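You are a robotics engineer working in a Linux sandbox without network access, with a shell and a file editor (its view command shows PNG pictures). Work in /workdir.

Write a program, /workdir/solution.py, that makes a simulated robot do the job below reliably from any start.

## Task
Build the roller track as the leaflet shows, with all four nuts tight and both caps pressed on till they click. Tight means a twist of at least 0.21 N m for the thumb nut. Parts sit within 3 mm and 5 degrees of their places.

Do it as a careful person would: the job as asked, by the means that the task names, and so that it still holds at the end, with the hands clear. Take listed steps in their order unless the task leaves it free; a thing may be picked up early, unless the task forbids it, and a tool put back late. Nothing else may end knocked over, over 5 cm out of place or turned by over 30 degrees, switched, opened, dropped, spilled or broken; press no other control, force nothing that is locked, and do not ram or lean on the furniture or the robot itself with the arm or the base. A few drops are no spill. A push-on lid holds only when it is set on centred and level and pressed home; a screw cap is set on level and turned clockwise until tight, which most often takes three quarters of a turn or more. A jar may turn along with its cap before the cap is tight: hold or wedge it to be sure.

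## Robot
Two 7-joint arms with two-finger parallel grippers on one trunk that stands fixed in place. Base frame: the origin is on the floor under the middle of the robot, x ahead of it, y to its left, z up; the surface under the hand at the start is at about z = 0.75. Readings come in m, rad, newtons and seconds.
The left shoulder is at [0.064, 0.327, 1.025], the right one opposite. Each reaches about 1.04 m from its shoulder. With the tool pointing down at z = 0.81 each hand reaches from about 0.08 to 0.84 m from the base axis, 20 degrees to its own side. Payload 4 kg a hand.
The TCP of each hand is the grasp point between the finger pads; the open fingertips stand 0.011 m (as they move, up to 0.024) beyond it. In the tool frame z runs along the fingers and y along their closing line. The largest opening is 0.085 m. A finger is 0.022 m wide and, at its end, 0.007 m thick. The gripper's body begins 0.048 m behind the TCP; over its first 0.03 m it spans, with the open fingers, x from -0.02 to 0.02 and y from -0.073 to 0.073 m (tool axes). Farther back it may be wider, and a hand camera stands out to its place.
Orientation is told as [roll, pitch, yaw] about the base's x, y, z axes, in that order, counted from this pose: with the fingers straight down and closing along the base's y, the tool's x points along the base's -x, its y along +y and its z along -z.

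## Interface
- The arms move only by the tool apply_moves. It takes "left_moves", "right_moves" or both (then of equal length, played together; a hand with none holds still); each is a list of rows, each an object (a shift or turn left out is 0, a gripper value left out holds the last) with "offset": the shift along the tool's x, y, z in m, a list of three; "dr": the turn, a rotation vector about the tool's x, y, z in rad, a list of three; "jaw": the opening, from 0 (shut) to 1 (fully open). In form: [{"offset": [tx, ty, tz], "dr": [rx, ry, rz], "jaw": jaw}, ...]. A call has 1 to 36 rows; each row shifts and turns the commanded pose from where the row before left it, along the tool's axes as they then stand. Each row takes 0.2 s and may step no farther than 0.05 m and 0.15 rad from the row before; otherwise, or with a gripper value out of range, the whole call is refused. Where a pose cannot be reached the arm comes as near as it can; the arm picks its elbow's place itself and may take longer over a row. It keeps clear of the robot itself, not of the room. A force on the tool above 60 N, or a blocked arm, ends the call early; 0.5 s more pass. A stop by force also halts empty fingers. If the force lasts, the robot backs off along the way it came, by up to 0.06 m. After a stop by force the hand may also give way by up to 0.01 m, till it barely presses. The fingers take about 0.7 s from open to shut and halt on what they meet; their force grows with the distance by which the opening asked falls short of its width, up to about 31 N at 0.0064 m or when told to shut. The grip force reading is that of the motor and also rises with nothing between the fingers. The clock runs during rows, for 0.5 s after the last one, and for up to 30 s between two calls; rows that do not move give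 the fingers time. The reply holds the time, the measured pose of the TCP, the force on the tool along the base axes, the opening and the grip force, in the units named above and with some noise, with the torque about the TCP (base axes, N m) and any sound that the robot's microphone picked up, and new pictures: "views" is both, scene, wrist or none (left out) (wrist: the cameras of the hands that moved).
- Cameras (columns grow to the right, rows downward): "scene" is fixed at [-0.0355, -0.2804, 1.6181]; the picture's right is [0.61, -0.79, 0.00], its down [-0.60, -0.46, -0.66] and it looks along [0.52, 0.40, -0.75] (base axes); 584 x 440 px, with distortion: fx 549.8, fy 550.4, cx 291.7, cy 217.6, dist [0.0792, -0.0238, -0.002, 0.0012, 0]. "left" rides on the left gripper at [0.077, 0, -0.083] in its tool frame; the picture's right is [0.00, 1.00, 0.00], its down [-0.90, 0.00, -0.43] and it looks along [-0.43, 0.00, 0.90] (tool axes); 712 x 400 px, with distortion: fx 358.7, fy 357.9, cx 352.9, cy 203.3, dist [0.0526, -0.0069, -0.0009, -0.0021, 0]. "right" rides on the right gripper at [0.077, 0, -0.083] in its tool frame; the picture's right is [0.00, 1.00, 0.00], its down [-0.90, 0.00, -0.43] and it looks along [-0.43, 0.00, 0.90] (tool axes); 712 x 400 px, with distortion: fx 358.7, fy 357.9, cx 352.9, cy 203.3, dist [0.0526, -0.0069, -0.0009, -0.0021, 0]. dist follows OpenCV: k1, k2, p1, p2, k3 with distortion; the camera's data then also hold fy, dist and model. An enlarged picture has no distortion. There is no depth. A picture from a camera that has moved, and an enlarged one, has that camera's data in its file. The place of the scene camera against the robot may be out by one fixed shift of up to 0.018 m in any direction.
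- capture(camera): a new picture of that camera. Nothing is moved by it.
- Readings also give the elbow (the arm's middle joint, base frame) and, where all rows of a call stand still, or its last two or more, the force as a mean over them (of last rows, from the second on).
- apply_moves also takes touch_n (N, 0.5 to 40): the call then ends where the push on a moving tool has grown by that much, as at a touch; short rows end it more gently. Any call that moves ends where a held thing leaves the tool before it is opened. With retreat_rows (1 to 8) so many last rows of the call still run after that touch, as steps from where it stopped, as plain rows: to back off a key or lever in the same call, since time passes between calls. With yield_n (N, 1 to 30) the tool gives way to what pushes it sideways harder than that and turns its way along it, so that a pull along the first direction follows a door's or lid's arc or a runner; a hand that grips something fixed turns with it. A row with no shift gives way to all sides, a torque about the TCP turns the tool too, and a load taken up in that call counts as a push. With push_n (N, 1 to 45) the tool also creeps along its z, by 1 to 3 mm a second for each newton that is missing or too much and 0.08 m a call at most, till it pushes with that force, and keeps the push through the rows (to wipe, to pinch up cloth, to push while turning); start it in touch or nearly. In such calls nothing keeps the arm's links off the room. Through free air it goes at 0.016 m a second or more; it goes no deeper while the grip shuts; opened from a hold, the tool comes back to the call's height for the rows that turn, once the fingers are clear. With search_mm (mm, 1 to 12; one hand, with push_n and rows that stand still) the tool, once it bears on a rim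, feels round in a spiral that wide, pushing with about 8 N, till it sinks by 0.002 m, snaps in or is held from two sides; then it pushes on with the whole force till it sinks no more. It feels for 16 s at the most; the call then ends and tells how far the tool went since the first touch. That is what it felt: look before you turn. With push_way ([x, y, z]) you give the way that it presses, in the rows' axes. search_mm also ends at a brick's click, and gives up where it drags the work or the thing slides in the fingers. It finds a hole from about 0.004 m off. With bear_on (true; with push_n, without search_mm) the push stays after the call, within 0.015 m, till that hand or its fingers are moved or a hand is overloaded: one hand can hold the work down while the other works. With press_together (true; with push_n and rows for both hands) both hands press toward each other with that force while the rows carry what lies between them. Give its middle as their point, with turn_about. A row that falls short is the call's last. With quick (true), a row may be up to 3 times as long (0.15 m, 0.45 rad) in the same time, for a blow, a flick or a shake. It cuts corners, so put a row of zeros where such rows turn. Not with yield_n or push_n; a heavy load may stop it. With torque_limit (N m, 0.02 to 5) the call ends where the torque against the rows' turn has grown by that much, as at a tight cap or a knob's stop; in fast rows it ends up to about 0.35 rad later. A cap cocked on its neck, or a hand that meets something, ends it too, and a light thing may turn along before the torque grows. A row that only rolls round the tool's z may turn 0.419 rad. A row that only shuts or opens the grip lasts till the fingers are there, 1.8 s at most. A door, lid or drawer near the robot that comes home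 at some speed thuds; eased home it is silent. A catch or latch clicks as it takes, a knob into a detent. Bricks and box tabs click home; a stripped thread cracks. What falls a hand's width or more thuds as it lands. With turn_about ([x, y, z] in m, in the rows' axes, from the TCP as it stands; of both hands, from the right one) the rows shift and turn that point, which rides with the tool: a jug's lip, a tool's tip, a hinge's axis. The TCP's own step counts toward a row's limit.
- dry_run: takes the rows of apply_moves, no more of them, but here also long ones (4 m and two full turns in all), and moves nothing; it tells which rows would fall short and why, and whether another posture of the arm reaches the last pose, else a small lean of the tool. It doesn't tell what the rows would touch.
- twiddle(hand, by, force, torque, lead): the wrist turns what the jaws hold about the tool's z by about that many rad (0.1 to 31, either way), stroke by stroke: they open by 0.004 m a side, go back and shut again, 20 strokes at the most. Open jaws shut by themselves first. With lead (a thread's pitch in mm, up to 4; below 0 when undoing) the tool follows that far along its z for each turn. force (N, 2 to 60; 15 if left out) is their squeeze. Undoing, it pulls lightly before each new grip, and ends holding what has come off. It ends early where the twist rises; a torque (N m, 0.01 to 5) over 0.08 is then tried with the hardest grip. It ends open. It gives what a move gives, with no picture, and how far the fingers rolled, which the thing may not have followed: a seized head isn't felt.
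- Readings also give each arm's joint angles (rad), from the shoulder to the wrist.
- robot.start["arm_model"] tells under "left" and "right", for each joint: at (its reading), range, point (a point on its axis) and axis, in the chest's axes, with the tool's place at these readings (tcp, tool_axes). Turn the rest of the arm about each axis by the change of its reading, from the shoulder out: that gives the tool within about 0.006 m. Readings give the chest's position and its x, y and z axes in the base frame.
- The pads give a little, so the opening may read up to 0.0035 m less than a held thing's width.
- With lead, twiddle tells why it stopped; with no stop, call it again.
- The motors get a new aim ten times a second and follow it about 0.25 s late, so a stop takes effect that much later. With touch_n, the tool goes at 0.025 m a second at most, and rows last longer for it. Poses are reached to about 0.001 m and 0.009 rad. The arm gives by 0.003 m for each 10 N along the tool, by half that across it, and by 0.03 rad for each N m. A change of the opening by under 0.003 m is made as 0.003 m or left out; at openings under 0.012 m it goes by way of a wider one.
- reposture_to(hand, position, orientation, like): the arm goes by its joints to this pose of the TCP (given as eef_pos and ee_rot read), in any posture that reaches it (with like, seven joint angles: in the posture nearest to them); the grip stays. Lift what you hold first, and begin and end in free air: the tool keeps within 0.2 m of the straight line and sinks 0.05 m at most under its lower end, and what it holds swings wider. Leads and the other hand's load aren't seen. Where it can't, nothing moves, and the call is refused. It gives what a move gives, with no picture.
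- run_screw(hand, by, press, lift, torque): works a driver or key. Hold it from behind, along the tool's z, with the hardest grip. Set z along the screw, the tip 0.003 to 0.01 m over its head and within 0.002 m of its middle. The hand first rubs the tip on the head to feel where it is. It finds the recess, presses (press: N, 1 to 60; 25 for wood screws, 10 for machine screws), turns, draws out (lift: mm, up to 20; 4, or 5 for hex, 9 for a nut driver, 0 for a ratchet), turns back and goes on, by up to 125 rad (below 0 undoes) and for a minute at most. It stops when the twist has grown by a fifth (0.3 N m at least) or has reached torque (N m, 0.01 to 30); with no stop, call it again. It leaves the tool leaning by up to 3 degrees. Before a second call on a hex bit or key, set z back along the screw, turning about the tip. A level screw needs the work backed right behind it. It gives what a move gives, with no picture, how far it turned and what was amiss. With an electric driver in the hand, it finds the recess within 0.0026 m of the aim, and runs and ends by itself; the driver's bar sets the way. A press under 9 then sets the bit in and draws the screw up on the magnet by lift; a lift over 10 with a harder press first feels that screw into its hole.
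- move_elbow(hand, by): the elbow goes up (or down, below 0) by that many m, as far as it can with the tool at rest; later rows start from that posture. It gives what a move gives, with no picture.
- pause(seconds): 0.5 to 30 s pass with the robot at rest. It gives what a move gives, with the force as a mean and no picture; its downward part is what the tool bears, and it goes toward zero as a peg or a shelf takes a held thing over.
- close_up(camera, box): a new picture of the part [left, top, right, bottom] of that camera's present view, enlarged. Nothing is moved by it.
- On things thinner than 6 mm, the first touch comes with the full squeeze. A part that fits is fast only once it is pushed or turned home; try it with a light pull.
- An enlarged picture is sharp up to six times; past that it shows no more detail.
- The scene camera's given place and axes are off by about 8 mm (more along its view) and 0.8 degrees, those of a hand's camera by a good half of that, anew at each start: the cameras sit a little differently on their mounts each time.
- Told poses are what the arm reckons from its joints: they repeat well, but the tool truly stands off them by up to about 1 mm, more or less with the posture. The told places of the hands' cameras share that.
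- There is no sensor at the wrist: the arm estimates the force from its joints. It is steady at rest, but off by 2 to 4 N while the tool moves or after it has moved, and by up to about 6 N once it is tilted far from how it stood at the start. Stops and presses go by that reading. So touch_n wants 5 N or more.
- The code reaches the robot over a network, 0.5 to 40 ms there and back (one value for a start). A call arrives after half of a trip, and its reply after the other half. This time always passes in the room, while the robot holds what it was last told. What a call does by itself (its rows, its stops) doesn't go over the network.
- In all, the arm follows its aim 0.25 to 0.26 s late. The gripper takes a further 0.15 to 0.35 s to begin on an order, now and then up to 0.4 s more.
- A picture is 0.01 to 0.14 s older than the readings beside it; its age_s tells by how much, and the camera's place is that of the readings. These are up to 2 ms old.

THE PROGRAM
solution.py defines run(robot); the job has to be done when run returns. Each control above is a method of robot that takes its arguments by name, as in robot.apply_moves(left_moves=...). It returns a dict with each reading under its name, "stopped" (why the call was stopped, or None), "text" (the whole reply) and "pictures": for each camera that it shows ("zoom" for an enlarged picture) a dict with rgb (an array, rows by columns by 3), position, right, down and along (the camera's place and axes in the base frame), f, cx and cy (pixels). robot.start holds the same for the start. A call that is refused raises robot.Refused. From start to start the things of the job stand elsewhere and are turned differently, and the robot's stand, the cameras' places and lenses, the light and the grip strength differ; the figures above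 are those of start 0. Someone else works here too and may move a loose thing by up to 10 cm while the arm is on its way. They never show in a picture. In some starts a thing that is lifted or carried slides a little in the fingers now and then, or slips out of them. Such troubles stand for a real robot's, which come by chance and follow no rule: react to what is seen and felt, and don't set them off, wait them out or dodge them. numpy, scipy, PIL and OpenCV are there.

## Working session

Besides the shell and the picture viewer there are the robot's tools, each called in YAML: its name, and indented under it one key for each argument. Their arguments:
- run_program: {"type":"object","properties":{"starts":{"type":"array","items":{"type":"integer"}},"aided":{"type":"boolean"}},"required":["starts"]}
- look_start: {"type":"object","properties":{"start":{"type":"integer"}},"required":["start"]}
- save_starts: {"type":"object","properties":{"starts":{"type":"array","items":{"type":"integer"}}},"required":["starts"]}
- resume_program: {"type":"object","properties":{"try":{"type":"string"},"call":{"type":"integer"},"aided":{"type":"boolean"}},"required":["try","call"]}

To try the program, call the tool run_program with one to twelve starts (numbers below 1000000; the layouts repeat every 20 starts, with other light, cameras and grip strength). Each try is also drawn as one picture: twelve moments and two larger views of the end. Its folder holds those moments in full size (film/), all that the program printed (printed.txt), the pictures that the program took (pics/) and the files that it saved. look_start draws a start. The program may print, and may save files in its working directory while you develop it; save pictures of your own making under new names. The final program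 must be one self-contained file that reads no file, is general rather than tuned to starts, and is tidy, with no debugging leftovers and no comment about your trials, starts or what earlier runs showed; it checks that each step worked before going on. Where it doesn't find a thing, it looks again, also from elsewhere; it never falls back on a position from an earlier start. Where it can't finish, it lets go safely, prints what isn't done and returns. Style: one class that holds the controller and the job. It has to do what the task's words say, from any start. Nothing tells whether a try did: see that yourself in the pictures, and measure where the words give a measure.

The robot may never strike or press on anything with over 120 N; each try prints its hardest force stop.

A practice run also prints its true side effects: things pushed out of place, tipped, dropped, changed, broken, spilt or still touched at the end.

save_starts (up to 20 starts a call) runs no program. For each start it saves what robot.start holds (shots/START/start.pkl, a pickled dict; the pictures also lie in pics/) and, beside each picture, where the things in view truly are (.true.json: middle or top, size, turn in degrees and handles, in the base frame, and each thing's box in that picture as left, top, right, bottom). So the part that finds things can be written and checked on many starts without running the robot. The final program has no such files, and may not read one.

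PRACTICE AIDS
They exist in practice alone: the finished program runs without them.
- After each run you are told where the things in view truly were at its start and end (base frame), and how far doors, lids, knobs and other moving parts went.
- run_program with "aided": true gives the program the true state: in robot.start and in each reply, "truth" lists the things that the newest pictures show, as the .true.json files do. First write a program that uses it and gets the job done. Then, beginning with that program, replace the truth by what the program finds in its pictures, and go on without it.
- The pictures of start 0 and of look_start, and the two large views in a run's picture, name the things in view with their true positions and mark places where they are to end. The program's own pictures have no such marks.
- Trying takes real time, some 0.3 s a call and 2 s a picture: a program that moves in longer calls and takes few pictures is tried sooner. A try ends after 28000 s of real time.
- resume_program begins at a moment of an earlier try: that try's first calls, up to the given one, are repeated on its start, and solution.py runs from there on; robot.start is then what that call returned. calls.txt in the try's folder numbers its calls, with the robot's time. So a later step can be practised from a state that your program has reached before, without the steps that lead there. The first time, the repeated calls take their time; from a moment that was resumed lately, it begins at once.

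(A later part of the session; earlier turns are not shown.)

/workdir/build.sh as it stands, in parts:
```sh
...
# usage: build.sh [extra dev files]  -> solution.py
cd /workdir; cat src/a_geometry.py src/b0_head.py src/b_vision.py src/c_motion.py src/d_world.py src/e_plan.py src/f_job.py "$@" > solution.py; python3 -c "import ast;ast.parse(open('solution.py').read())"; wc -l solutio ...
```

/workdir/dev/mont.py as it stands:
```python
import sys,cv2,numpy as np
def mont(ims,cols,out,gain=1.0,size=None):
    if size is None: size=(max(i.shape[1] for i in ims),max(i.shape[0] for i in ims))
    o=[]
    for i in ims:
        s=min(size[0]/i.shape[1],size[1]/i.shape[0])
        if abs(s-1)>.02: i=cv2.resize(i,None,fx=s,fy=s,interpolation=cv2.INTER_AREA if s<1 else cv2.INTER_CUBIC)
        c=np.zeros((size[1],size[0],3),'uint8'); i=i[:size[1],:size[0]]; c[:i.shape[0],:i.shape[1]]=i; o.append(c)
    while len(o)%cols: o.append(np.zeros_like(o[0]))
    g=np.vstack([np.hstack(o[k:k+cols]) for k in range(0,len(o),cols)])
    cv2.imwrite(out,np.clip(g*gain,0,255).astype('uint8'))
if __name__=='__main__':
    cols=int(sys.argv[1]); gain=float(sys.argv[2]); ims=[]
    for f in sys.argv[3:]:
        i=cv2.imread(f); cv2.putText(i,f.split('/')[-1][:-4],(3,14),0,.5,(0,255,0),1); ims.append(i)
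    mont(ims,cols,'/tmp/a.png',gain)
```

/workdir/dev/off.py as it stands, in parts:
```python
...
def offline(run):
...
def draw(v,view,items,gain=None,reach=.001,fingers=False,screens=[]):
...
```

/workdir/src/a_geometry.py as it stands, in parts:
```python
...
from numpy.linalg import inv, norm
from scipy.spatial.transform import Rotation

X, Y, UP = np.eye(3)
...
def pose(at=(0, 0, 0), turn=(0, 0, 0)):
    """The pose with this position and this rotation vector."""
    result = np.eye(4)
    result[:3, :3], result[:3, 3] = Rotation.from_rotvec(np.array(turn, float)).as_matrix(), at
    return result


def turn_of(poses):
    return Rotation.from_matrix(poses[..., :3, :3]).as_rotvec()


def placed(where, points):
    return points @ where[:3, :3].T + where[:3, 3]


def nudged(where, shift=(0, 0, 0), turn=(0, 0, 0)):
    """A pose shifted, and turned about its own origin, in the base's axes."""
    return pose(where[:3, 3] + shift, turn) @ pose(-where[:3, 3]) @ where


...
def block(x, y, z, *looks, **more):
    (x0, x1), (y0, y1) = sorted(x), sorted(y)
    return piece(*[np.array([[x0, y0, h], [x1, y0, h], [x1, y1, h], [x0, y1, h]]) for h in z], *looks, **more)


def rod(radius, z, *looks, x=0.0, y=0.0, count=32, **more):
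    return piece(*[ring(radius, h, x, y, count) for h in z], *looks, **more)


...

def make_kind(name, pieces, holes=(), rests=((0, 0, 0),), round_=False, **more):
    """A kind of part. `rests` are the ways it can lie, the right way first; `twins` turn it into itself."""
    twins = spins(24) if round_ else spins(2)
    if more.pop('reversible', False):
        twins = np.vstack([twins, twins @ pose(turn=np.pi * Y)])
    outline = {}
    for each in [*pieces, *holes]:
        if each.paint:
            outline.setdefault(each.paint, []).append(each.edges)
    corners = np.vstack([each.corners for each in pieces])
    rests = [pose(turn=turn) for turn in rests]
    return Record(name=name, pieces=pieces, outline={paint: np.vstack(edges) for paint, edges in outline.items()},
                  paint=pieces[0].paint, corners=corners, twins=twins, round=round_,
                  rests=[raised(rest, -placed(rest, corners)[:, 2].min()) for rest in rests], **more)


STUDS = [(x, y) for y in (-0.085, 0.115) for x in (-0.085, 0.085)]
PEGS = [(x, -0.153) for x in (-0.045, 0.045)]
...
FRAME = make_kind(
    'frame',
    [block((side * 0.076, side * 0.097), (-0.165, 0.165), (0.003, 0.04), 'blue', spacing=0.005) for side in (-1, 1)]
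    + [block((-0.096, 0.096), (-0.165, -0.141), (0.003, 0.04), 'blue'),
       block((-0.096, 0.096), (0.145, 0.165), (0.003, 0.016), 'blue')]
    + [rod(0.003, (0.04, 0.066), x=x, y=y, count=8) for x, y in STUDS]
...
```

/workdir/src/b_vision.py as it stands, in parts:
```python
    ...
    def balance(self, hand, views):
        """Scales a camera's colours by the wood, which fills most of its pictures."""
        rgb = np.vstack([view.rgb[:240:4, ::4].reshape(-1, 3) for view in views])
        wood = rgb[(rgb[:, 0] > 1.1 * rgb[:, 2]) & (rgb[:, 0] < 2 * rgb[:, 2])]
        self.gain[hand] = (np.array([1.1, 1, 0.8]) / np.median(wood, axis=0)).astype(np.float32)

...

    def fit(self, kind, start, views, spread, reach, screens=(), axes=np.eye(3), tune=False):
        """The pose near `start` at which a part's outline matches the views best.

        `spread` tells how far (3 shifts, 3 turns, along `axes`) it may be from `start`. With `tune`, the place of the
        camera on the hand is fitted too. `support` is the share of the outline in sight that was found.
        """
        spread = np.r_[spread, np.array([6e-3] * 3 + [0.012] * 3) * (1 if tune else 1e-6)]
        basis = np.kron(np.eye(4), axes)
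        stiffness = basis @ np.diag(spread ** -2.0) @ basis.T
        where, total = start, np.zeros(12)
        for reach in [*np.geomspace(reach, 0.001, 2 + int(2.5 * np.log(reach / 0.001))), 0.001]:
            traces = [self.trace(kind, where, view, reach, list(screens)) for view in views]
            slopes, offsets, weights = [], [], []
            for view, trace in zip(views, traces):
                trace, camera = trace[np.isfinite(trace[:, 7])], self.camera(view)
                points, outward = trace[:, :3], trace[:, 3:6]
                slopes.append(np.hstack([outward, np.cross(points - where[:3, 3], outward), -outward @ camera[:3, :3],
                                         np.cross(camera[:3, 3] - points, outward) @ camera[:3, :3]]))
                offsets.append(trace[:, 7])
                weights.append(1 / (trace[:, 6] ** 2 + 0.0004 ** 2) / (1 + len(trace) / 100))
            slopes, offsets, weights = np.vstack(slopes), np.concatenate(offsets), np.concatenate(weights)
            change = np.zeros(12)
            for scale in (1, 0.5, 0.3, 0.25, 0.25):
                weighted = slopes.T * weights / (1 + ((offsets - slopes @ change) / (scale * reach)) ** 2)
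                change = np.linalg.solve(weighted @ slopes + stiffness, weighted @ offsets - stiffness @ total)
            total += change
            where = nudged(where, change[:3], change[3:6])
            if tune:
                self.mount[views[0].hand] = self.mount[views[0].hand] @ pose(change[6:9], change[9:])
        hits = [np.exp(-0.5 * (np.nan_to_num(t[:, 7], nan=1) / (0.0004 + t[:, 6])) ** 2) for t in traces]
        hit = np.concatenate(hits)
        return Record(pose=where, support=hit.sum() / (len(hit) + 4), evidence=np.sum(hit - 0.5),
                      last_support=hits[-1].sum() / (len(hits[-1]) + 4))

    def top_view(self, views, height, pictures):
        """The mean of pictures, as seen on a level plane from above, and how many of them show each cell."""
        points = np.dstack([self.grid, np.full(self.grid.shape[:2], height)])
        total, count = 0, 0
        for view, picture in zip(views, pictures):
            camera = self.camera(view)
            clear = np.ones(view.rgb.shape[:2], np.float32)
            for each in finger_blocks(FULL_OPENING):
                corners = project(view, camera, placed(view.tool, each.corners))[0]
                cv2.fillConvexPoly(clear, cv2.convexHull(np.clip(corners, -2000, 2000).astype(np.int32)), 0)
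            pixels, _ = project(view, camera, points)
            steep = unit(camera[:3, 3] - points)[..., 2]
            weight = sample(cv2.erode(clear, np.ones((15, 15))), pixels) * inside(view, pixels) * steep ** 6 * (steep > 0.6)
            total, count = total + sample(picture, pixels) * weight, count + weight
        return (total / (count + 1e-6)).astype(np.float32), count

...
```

View /tmp/a.png

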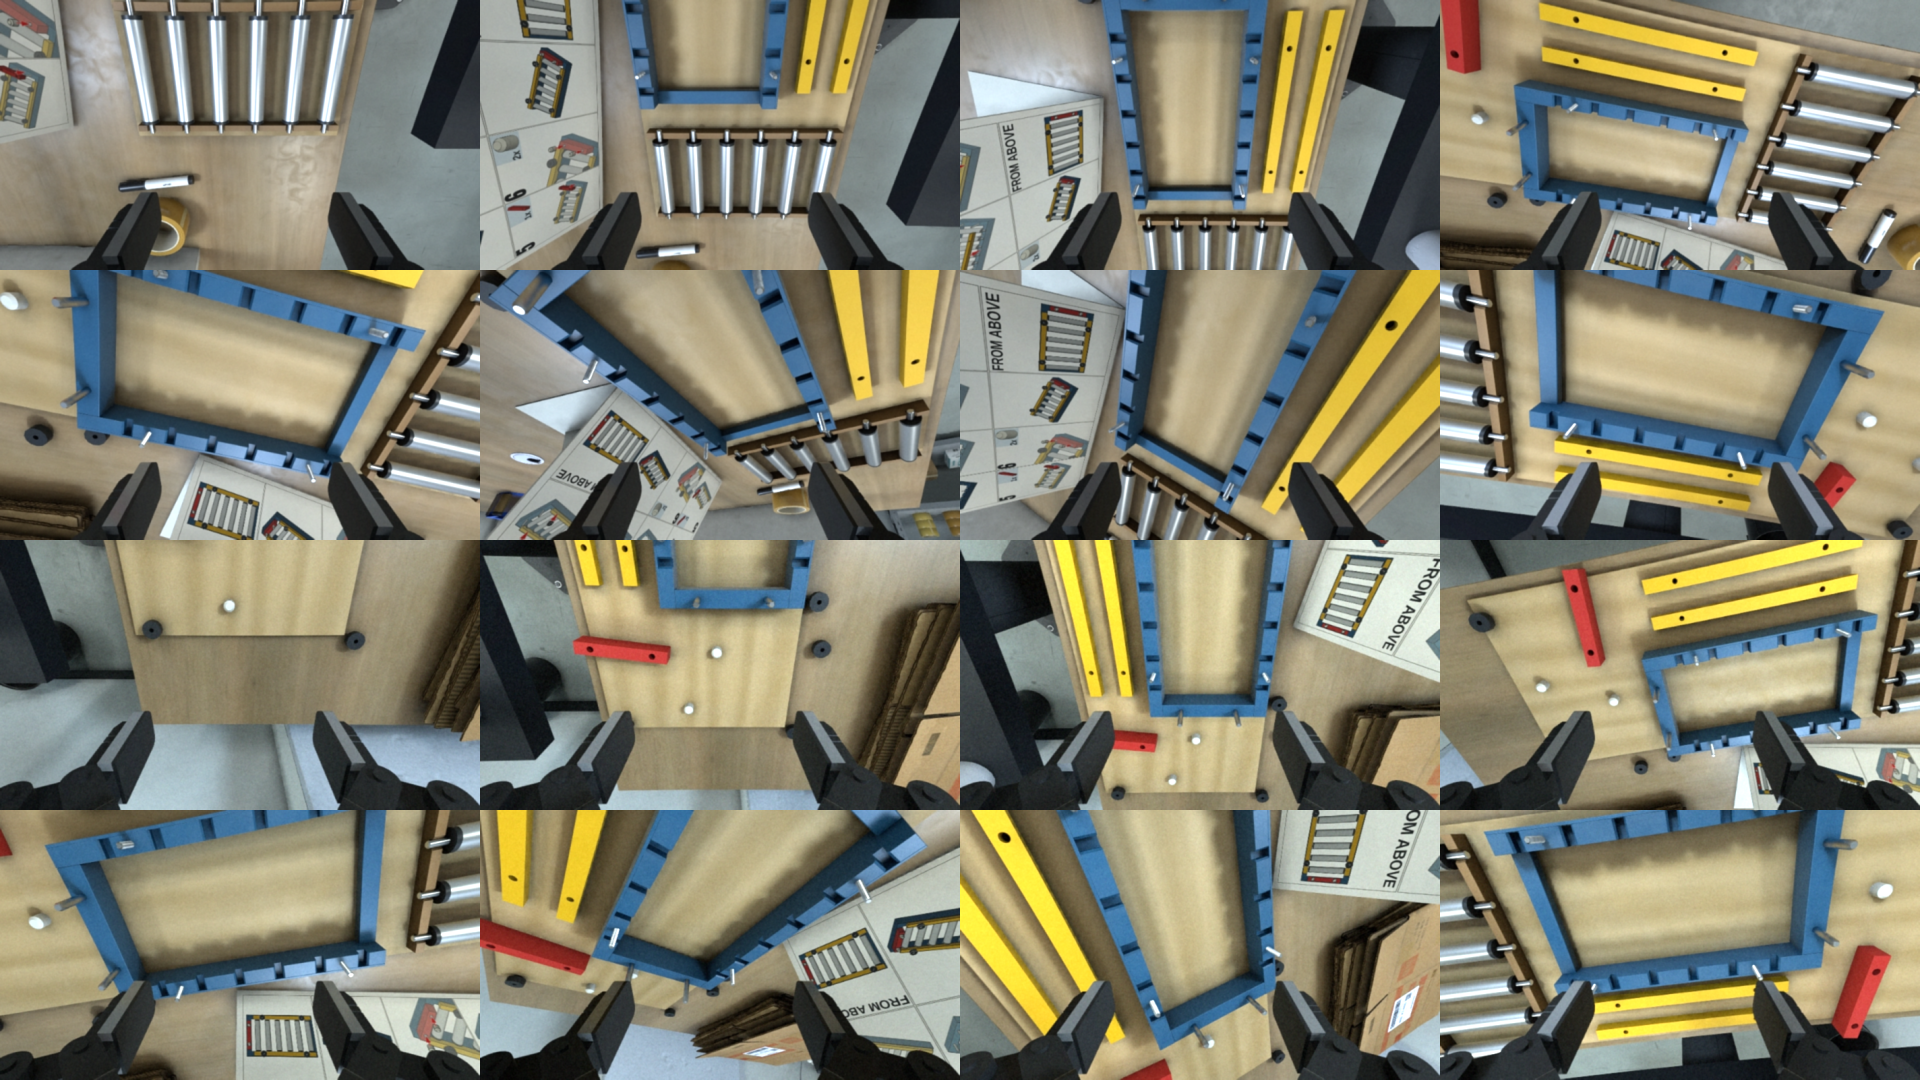

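```bash
cd /workdir && python3 - <<'EOF'
import re
p='src/b_vision.py'; s=open(p).read()
a=s.index('    def fit(self'); b=s.index('    def top_view')
s=s[:a]+'''    def fit(self, kind, start, views, spread, reach, screens=(), axes=np.eye(3), tune=False):
        """The pose near `start` at which a part's outline matches the views best.

        `spread` tells how far (3 shifts, 3 turns, along `axes`) it may be from `start`. With `tune`, the place of the
        camera on the hand is fitted too. The outline as a whole may show a little swollen or shrunk.
        `support` is the share of the outline in sight that was found.
        """
        spread = np.r_[spread, np.array([6e-3] * 3 + [0.012] * 3) * (1 if tune else 1e-6), kind.blur]
        basis = block_diag(np.kron(np.eye(4), axes), 1)
        stiffness = basis @ np.diag(spread ** -2.0) @ basis.T
        where, total = start, np.zeros(13)
        for reach in [*np.geomspace(reach, 0.001, 2 + int(2.5 * np.log(reach / 0.001))), 0.001]:
            traces = [self.trace(kind, where, view, reach, list(screens)) for view in views]
            slopes, offsets, weights = [], [], []
            for view, trace in zip(views, traces):
                trace, camera = trace[np.isfinite(trace[:, 7])], self.camera(view)
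                points, outward, pixel = trace[:, :3], trace[:, 3:6], trace[:, 6]
                slopes.append(np.column_stack([
                    outward, np.cross(points - where[:3, 3], outward), -outward @ camera[:3, :3],
                    np.cross(camera[:3, 3] - points, outward) @ camera[:3, :3], pixel]))
                offsets.append(trace[:, 7] - total[12] * pixel)
                weights.append(1 / (1.5 * pixel + 0.0002) ** 2 / (1 + len(trace) / 100))
            slopes, offsets, weights = np.vstack(slopes), np.concatenate(offsets), np.concatenate(weights)
            change = np.zeros(13)
            for scale in (1, 0.5, 0.3, 0.25, 0.25):
                weighted = slopes.T * weights / (1 + ((offsets - slopes @ change) / (scale * reach + 0.0003)) ** 2)
                change = np.linalg.solve(weighted @ slopes + stiffness, weighted @ offsets - stiffness @ total)
            total += change
            where = nudged(where, change[:3], change[3:6])
            if tune:
                self.mount[views[0].hand] = self.mount[views[0].hand] @ pose(change[6:9], change[9:12])
        hits = [np.exp(-0.5 * (np.nan_to_num(t[:, 7], nan=1) / (0.0004 + t[:, 6])) ** 2) for t in traces]
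        hit = np.concatenate(hits)
        return Record(pose=where, support=hit.sum() / (len(hit) + 4), evidence=np.sum(hit - 0.5), swell=total[12],
                      last_support=hits[-1].sum() / (len(hits[-1]) + 4))

'''+s[b:]
open(p,'w').write(s)
p='src/a_geometry.py'; s=open(p).read()
s=s.replace("from scipy.spatial","from scipy.linalg import block_diag\nfrom scipy.spatial")
s=s.replace("round_=False, **more):","round_=False, blur=0.5, **more):").replace("twins=twins, round=round_,","twins=twins, round=round_, blur=blur,")
open(p,'w').write(s)
EOF
cat > /tmp/t6.py <<'EOF'
exec(open('/workdir/dev/off.py').read())
for r in ('009_start8','009_start10','009_start11','009_start17'):
    d,V=offline(r); fr=[t for t in d.things if t['name']=='track frame'][0]['centre']
    for h,W in (('left',V[:8]),('right',V[8:16])):
        d.balance(h,W[:4]); 
        for flip in (0,np.pi):
            d.mount[h]=np.eye(4); T=pose((fr[0]+.005,fr[1]-.005,.75),flip*UP); t=time.time()
            for reach in (.015,.008,.003):
                f=d.fit(FRAME,T,W,[.02,.02,.02,.001,.001,.1],reach,tune=True); T=f.pose
            print(r,h,round(flip),'sup %.2f ev %.0f sw %.2f'%(f.support,f.evidence,f.swell),np.round((T[:3,3]-[*fr[:2],.758])*1e3,1),np.round(turn_of(T)*1e3,1),np.round(d.mount[h][:3,3]*1e3,1),np.round(turn_of(d.mount[h])*1e3,1),'%.1fs'%(time.time()-t))
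EOF
python3 /tmp/t6.py
```

```text
009_start8 left 0 sup 0.90 ev 922 sw -0.17 [-0.6 -0.7 -0.9] [ 0.7 -0.5 -1.8] [ 4.9 -1.1 -1.6] [ 3.5 -9.6 10. ] 0.6s
009_start8 left 3 sup 0.68 ev 423 sw -0.14 [-0.6  3.1 -0.5] [  -0.7   -0.5 3140.2] [ 4.2 -1.2 -2. ] [ 2.7 -7.9 10. ] 0.6s
009_start8 right 0 sup 0.92 ev 903 sw -0.20 [ 0.4 -0.8 -1.1] [-0.2  0.5 -1.6] [ 4.1 -2.   6.1] [-4.7 -0.7  4.7] 0.6s
009_start8 right 3 sup 0.69 ev 404 sw -0.11 [ 0.4  3.1 -1.8] [   0.7   -0.2 3139. ] [ 3.2 -1.7  6.9] [-2.3  1.   6.5] 0.6s
009_start10 left 0 sup 0.89 ev 979 sw -0.21 [-0.2  1.4 -0.3] [-1.  -0.2  2.3] [ 1.6 -2.3 -2.9] [ 7.9  4.5 -5. ] 0.7s
009_start10 left 3 sup 0.69 ev 477 sw -0.17 [-0.2  4.7 -0.1] [    0.5    -0.4 -3139. ] [ 1.9 -2.6 -2.9] [ 6.7  3.3 -6. ] 0.6s
009_start10 right 0 sup 0.91 ev 739 sw -0.19 [-0.1 -0.4 -1. ] [-0.4 -0.2 -4.8] [ 1.2 -3.1 16.7] [ 6.9 -4.1 10.5] 0.5s
009_start10 right 3 sup 0.72 ev 390 sw -0.13 [-0.   3.3 -1. ] [  -0.8    0.2 3138.1] [ 1.1 -3.4 16.7] [ 5.5 -3.1  9.2] 0.5s
009_start11 left 0 sup 0.91 ev 855 sw -0.15 [-0.7  0.3 -0.3] [1.3 0.6 1.7] [ 2.2 -1.8 -2.4] [0.  3.1 2.8] 0.5s
009_start11 left 3 sup 0.69 ev 395 sw -0.17 [-0.6  4.1  0.1] [   -0.8    -0.  -3140.5] [ 1.7 -1.5 -3.1] [0.1 3.8 3.8] 0.6s
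009_start11 right 0 sup 0.93 ev 994 sw -0.20 [-0.1 -0.2 -1. ] [-0.1  0.9 -1.4] [-2.7  5.4 -7.4] [-4.6  3.  -3.6] 0.6s
009_start11 right 3 sup 0.69 ev 440 sw -0.12 [-0.2  3.3 -1. ] [   1.4   -0.4 3140.1] [-2.6  5.7 -7.5] [-3.5  2.6 -3.6] 0.6s
009_start17 left 0 sup 0.86 ev 819 sw -0.14 [-1.6 -1.7 -2.4] [0.  1.4 2.7] [-1.1 -5.3 -3.6] [ 3.6 -8.9 -3.4] 0.6s
009_start17 left 3 sup 0.68 ev 415 sw -0.10 [-1.5  1.5 -2.5] [   -0.7    -0.2 -3139.5] [-1.8 -5.2 -4.2] [ 3.3 -7.6 -2. ] 0.6s
009_start17 right 0 sup 0.92 ev 893 sw -0.19 [ 0.2 -1.4 -1.3] [-0.7  0.1 -1.7] [  1.7   2.3 -10.6] [-8.   1.   1.2] 0.6s
009_start17 right 3 sup 0.67 ev 356 sw -0.05 [0.2 1.2 0. ] [   0.2   -0.3 3140.3] [  3.6   3.3 -12.5] [-6.5 -3.  -0.8] 0.6s
```

```bash
cd /workdir && cat > /tmp/t7.py <<'EOF'
exec(open('/workdir/dev/off.py').read())
import collections
G=collections.defaultdict(list); ims=[]
for r in ('009_start8','009_start10','009_start11','009_start17'):
    d,V=offline(r); fr=[t for t in d.things if t['name']=='track frame'][0]['centre']
    for h,W in (('left',V[:8]),('right',V[8:16])):
        d.balance(h,W[:4]); T=pose((fr[0],fr[1],.758))
        for reach in (.015,.008,.003):
            f=d.fit(FRAME,T,W,[.02,.02,.02,.001,.001,.1],reach,tune=True); T=f.pose
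        for v in W:
            t=d.trace(FRAME,T,v,.002,[]); L=placed(inv(T),t[:,:3]); O=t[:,3:6]@T[:3,:3]
            for l,o,x in zip(L,O,t):
                ks=[]
                for k,vals in enumerate(((.076,.096,.097),(.141,.145,.165),(.003,.016,.04))):
                    m=[w for w in vals if abs(abs(l[k])-w)<1e-5]; ks.append((m[0]*(np.sign(l[k]) if k==1 else 1)) if m else None)
                G[tuple(map(str,ks))].append((x[7],o[2],x[6]))
        if r=='009_start17' and h=='left': ims=[draw(d,v,[(FRAME,T)]) for v in W[4:8]]
for k in sorted(G):
    a=np.array(G[k]); ok=np.isfinite(a[:,0])
    if len(a)>60: print(k,len(a),'found %.2f'%ok.mean(),'med %.2f mad %.2f oz %.2f px %.2f'%(np.median(a[ok,0])*1e3,np.median(abs(a[ok,0]-np.median(a[ok,0])))*1e3,a[:,1].mean(),a[:,2].mean()*1e3))
mont(ims,2,'/tmp/a.png')
EOF
python3 /tmp/t7.py
```

```text
('0.076', '0.165', 'None') 247 found 1.00 med -0.27 mad 0.23 oz 0.00 px 0.99
('0.076', 'None', '0.003') 3511 found 1.00 med -0.18 mad 0.20 oz -0.40 px 0.97
('0.076', 'None', '0.04') 1561 found 0.97 med -0.07 mad 0.12 oz 0.14 px 0.73
('0.097', '-0.165', 'None') 97 found 0.99 med -0.29 mad 0.26 oz 0.00 px 0.94
('0.097', '0.165', 'None') 96 found 1.00 med -0.26 mad 0.17 oz 0.00 px 0.91
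('0.097', 'None', '0.003') 865 found 0.96 med -0.14 mad 0.17 oz -0.18 px 0.91
('0.097', 'None', '0.04') 4288 found 0.99 med -0.11 mad 0.19 oz 0.43 px 0.87
('None', '-0.141', '0.003') 1468 found 0.98 med -0.32 mad 0.24 oz -0.45 px 0.96
('None', '-0.141', '0.04') 83 found 1.00 med -0.29 mad 0.26 oz 0.17 px 0.85
('None', '-0.165', '0.003') 112 found 0.79 med -1.31 mad 1.00 oz -0.12 px 1.05
('None', '-0.165', '0.04') 1789 found 1.00 med -0.29 mad 0.19 oz 0.56 px 0.89
('None', '0.145', '0.003') 1434 found 0.89 med 0.18 mad 0.68 oz -0.49 px 0.98
('None', '0.145', '0.016') 87 found 1.00 med -0.32 mad 0.23 oz 0.05 px 0.85
('None', '0.165', '0.003') 63 found 1.00 med -0.02 mad 0.09 oz -0.01 px 0.90
('None', '0.165', '0.016') 1455 found 1.00 med -0.17 mad 0.16 oz 0.53 px 0.96
('None', '0.165', '0.04') 271 found 1.00 med 0.03 mad 0.19 oz 0.55 px 0.93
```

View /tmp/a.png

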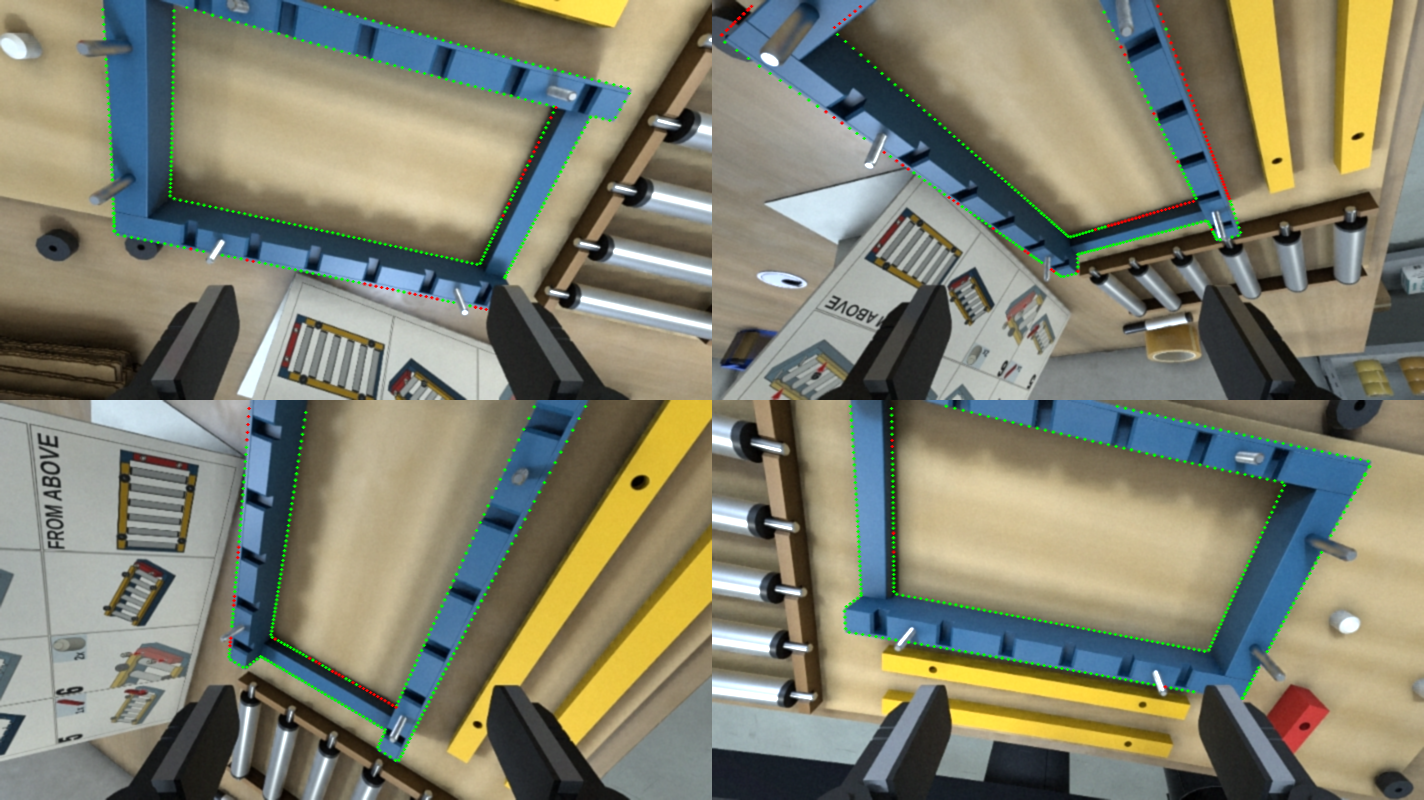

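```bash
cd /workdir && cat > /tmp/t7.py <<'EOF'
exec(open('/workdir/dev/off.py').read())
import collections
def mk(p):
    return make_kind('frame',[block((s*p['xi'],s*p['xo']),(-p['L'],p['L']),(p['zb'],p['zt']),'blue',spacing=.005) for s in(-1,1)]
     +[block((-.096,.096),(-p['L'],-p['yi']),(p['zb2'],p['zt']),'blue'),block((-.096,.096),(p['y2'],p['y3']),(p['zb3'],p['zt3']),'blue')]+[rod(0.003, (0.04, 0.066), x=x, y=y, count=8) for x, y in STUDS]+[rod(0.004, (0.04, 0.079), x=x, y=y, count=8) for x, y in PEGS])
D=[]
for r in ('009_start8','009_start10','009_start11','009_start17'):
    d,V=offline(r); fr=[t for t in d.things if t['name']=='track frame'][0]['centre']
    for h,W in (('left',V[:8]),('right',V[8:16])):
        d.balance(h,W[:4]); T=pose((fr[0],fr[1],.758))
        for reach in (.015,.008,.003):
            f=d.fit(FRAME,T,W,[.02,.02,.02,.001,.001,.1],reach,tune=True); T=f.pose
        D.append([d,W,T,fr])
def score(p,show=False):
    K=mk(p); e=0
    for d,W,T,fr in D:
        f=d.fit(K,T,W,[.02,.02,.02,.001,.001,.1],.0015,tune=True); e+=f.support
        if show: print('sup %.2f sw %.2f'%(f.support,f.swell),np.round((f.pose[:3,3]-[*fr[:2],.758])*1e3,1),np.round(turn_of(f.pose)*1e3,1))
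    return e/len(D)
p=dict(xi=.076,xo=.097,L=.165,zb=.003,zt=.04,yi=.141,zb2=.003,y2=.145,y3=.165,zb3=.003,zt3=.016)
best=score(p); print(best)
for step in (.001,.0005):
  for k in ('zb3','y2','zt3','y3','zb2','yi','zb','xi','xo','L'):
    for sg in (1,-1):
        while True:
            q={**p,k:p[k]+sg*step}; e=score(q)
            if e>best+.0003: best,p=e,q; print(k,round(p[k],4),round(e,4))
            else: break
print(p); score(p,True)
EOF
python3 /tmp/t7.py
```

```text
0.9063363505996799
zb2 0.004 0.908
zb 0.004 0.9124
{'xi': 0.076, 'xo': 0.097, 'L': 0.165, 'zb': 0.004, 'zt': 0.04, 'yi': 0.141, 'zb2': 0.004, 'y2': 0.145, 'y3': 0.165, 'zb3': 0.003, 'zt3': 0.016}
sup 0.91 sw -0.02 [-0.6 -0.7 -1.3] [ 1.  -0.6 -1.8]
sup 0.93 sw -0.03 [ 0.4 -0.7 -1.3] [-0.3  0.7 -1.5]
sup 0.90 sw -0.07 [-0.2  1.4 -0.6] [-1.1 -0.2  2.4]
sup 0.91 sw 0.03 [-0.1 -0.3 -1.5] [-0.5 -0.1 -4.6]
sup 0.92 sw -0.01 [-0.7  0.3 -0.7] [1.6 0.7 1.7]
sup 0.94 sw -0.02 [-0.1 -0.3 -1.2] [-0.1  1.2 -1.3]
sup 0.86 sw 0.02 [-1.6 -1.7 -2.8] [0.1 1.8 2.7]
sup 0.92 sw -0.01 [ 0.2 -1.4 -1.5] [-0.8  0.2 -1.5]
```

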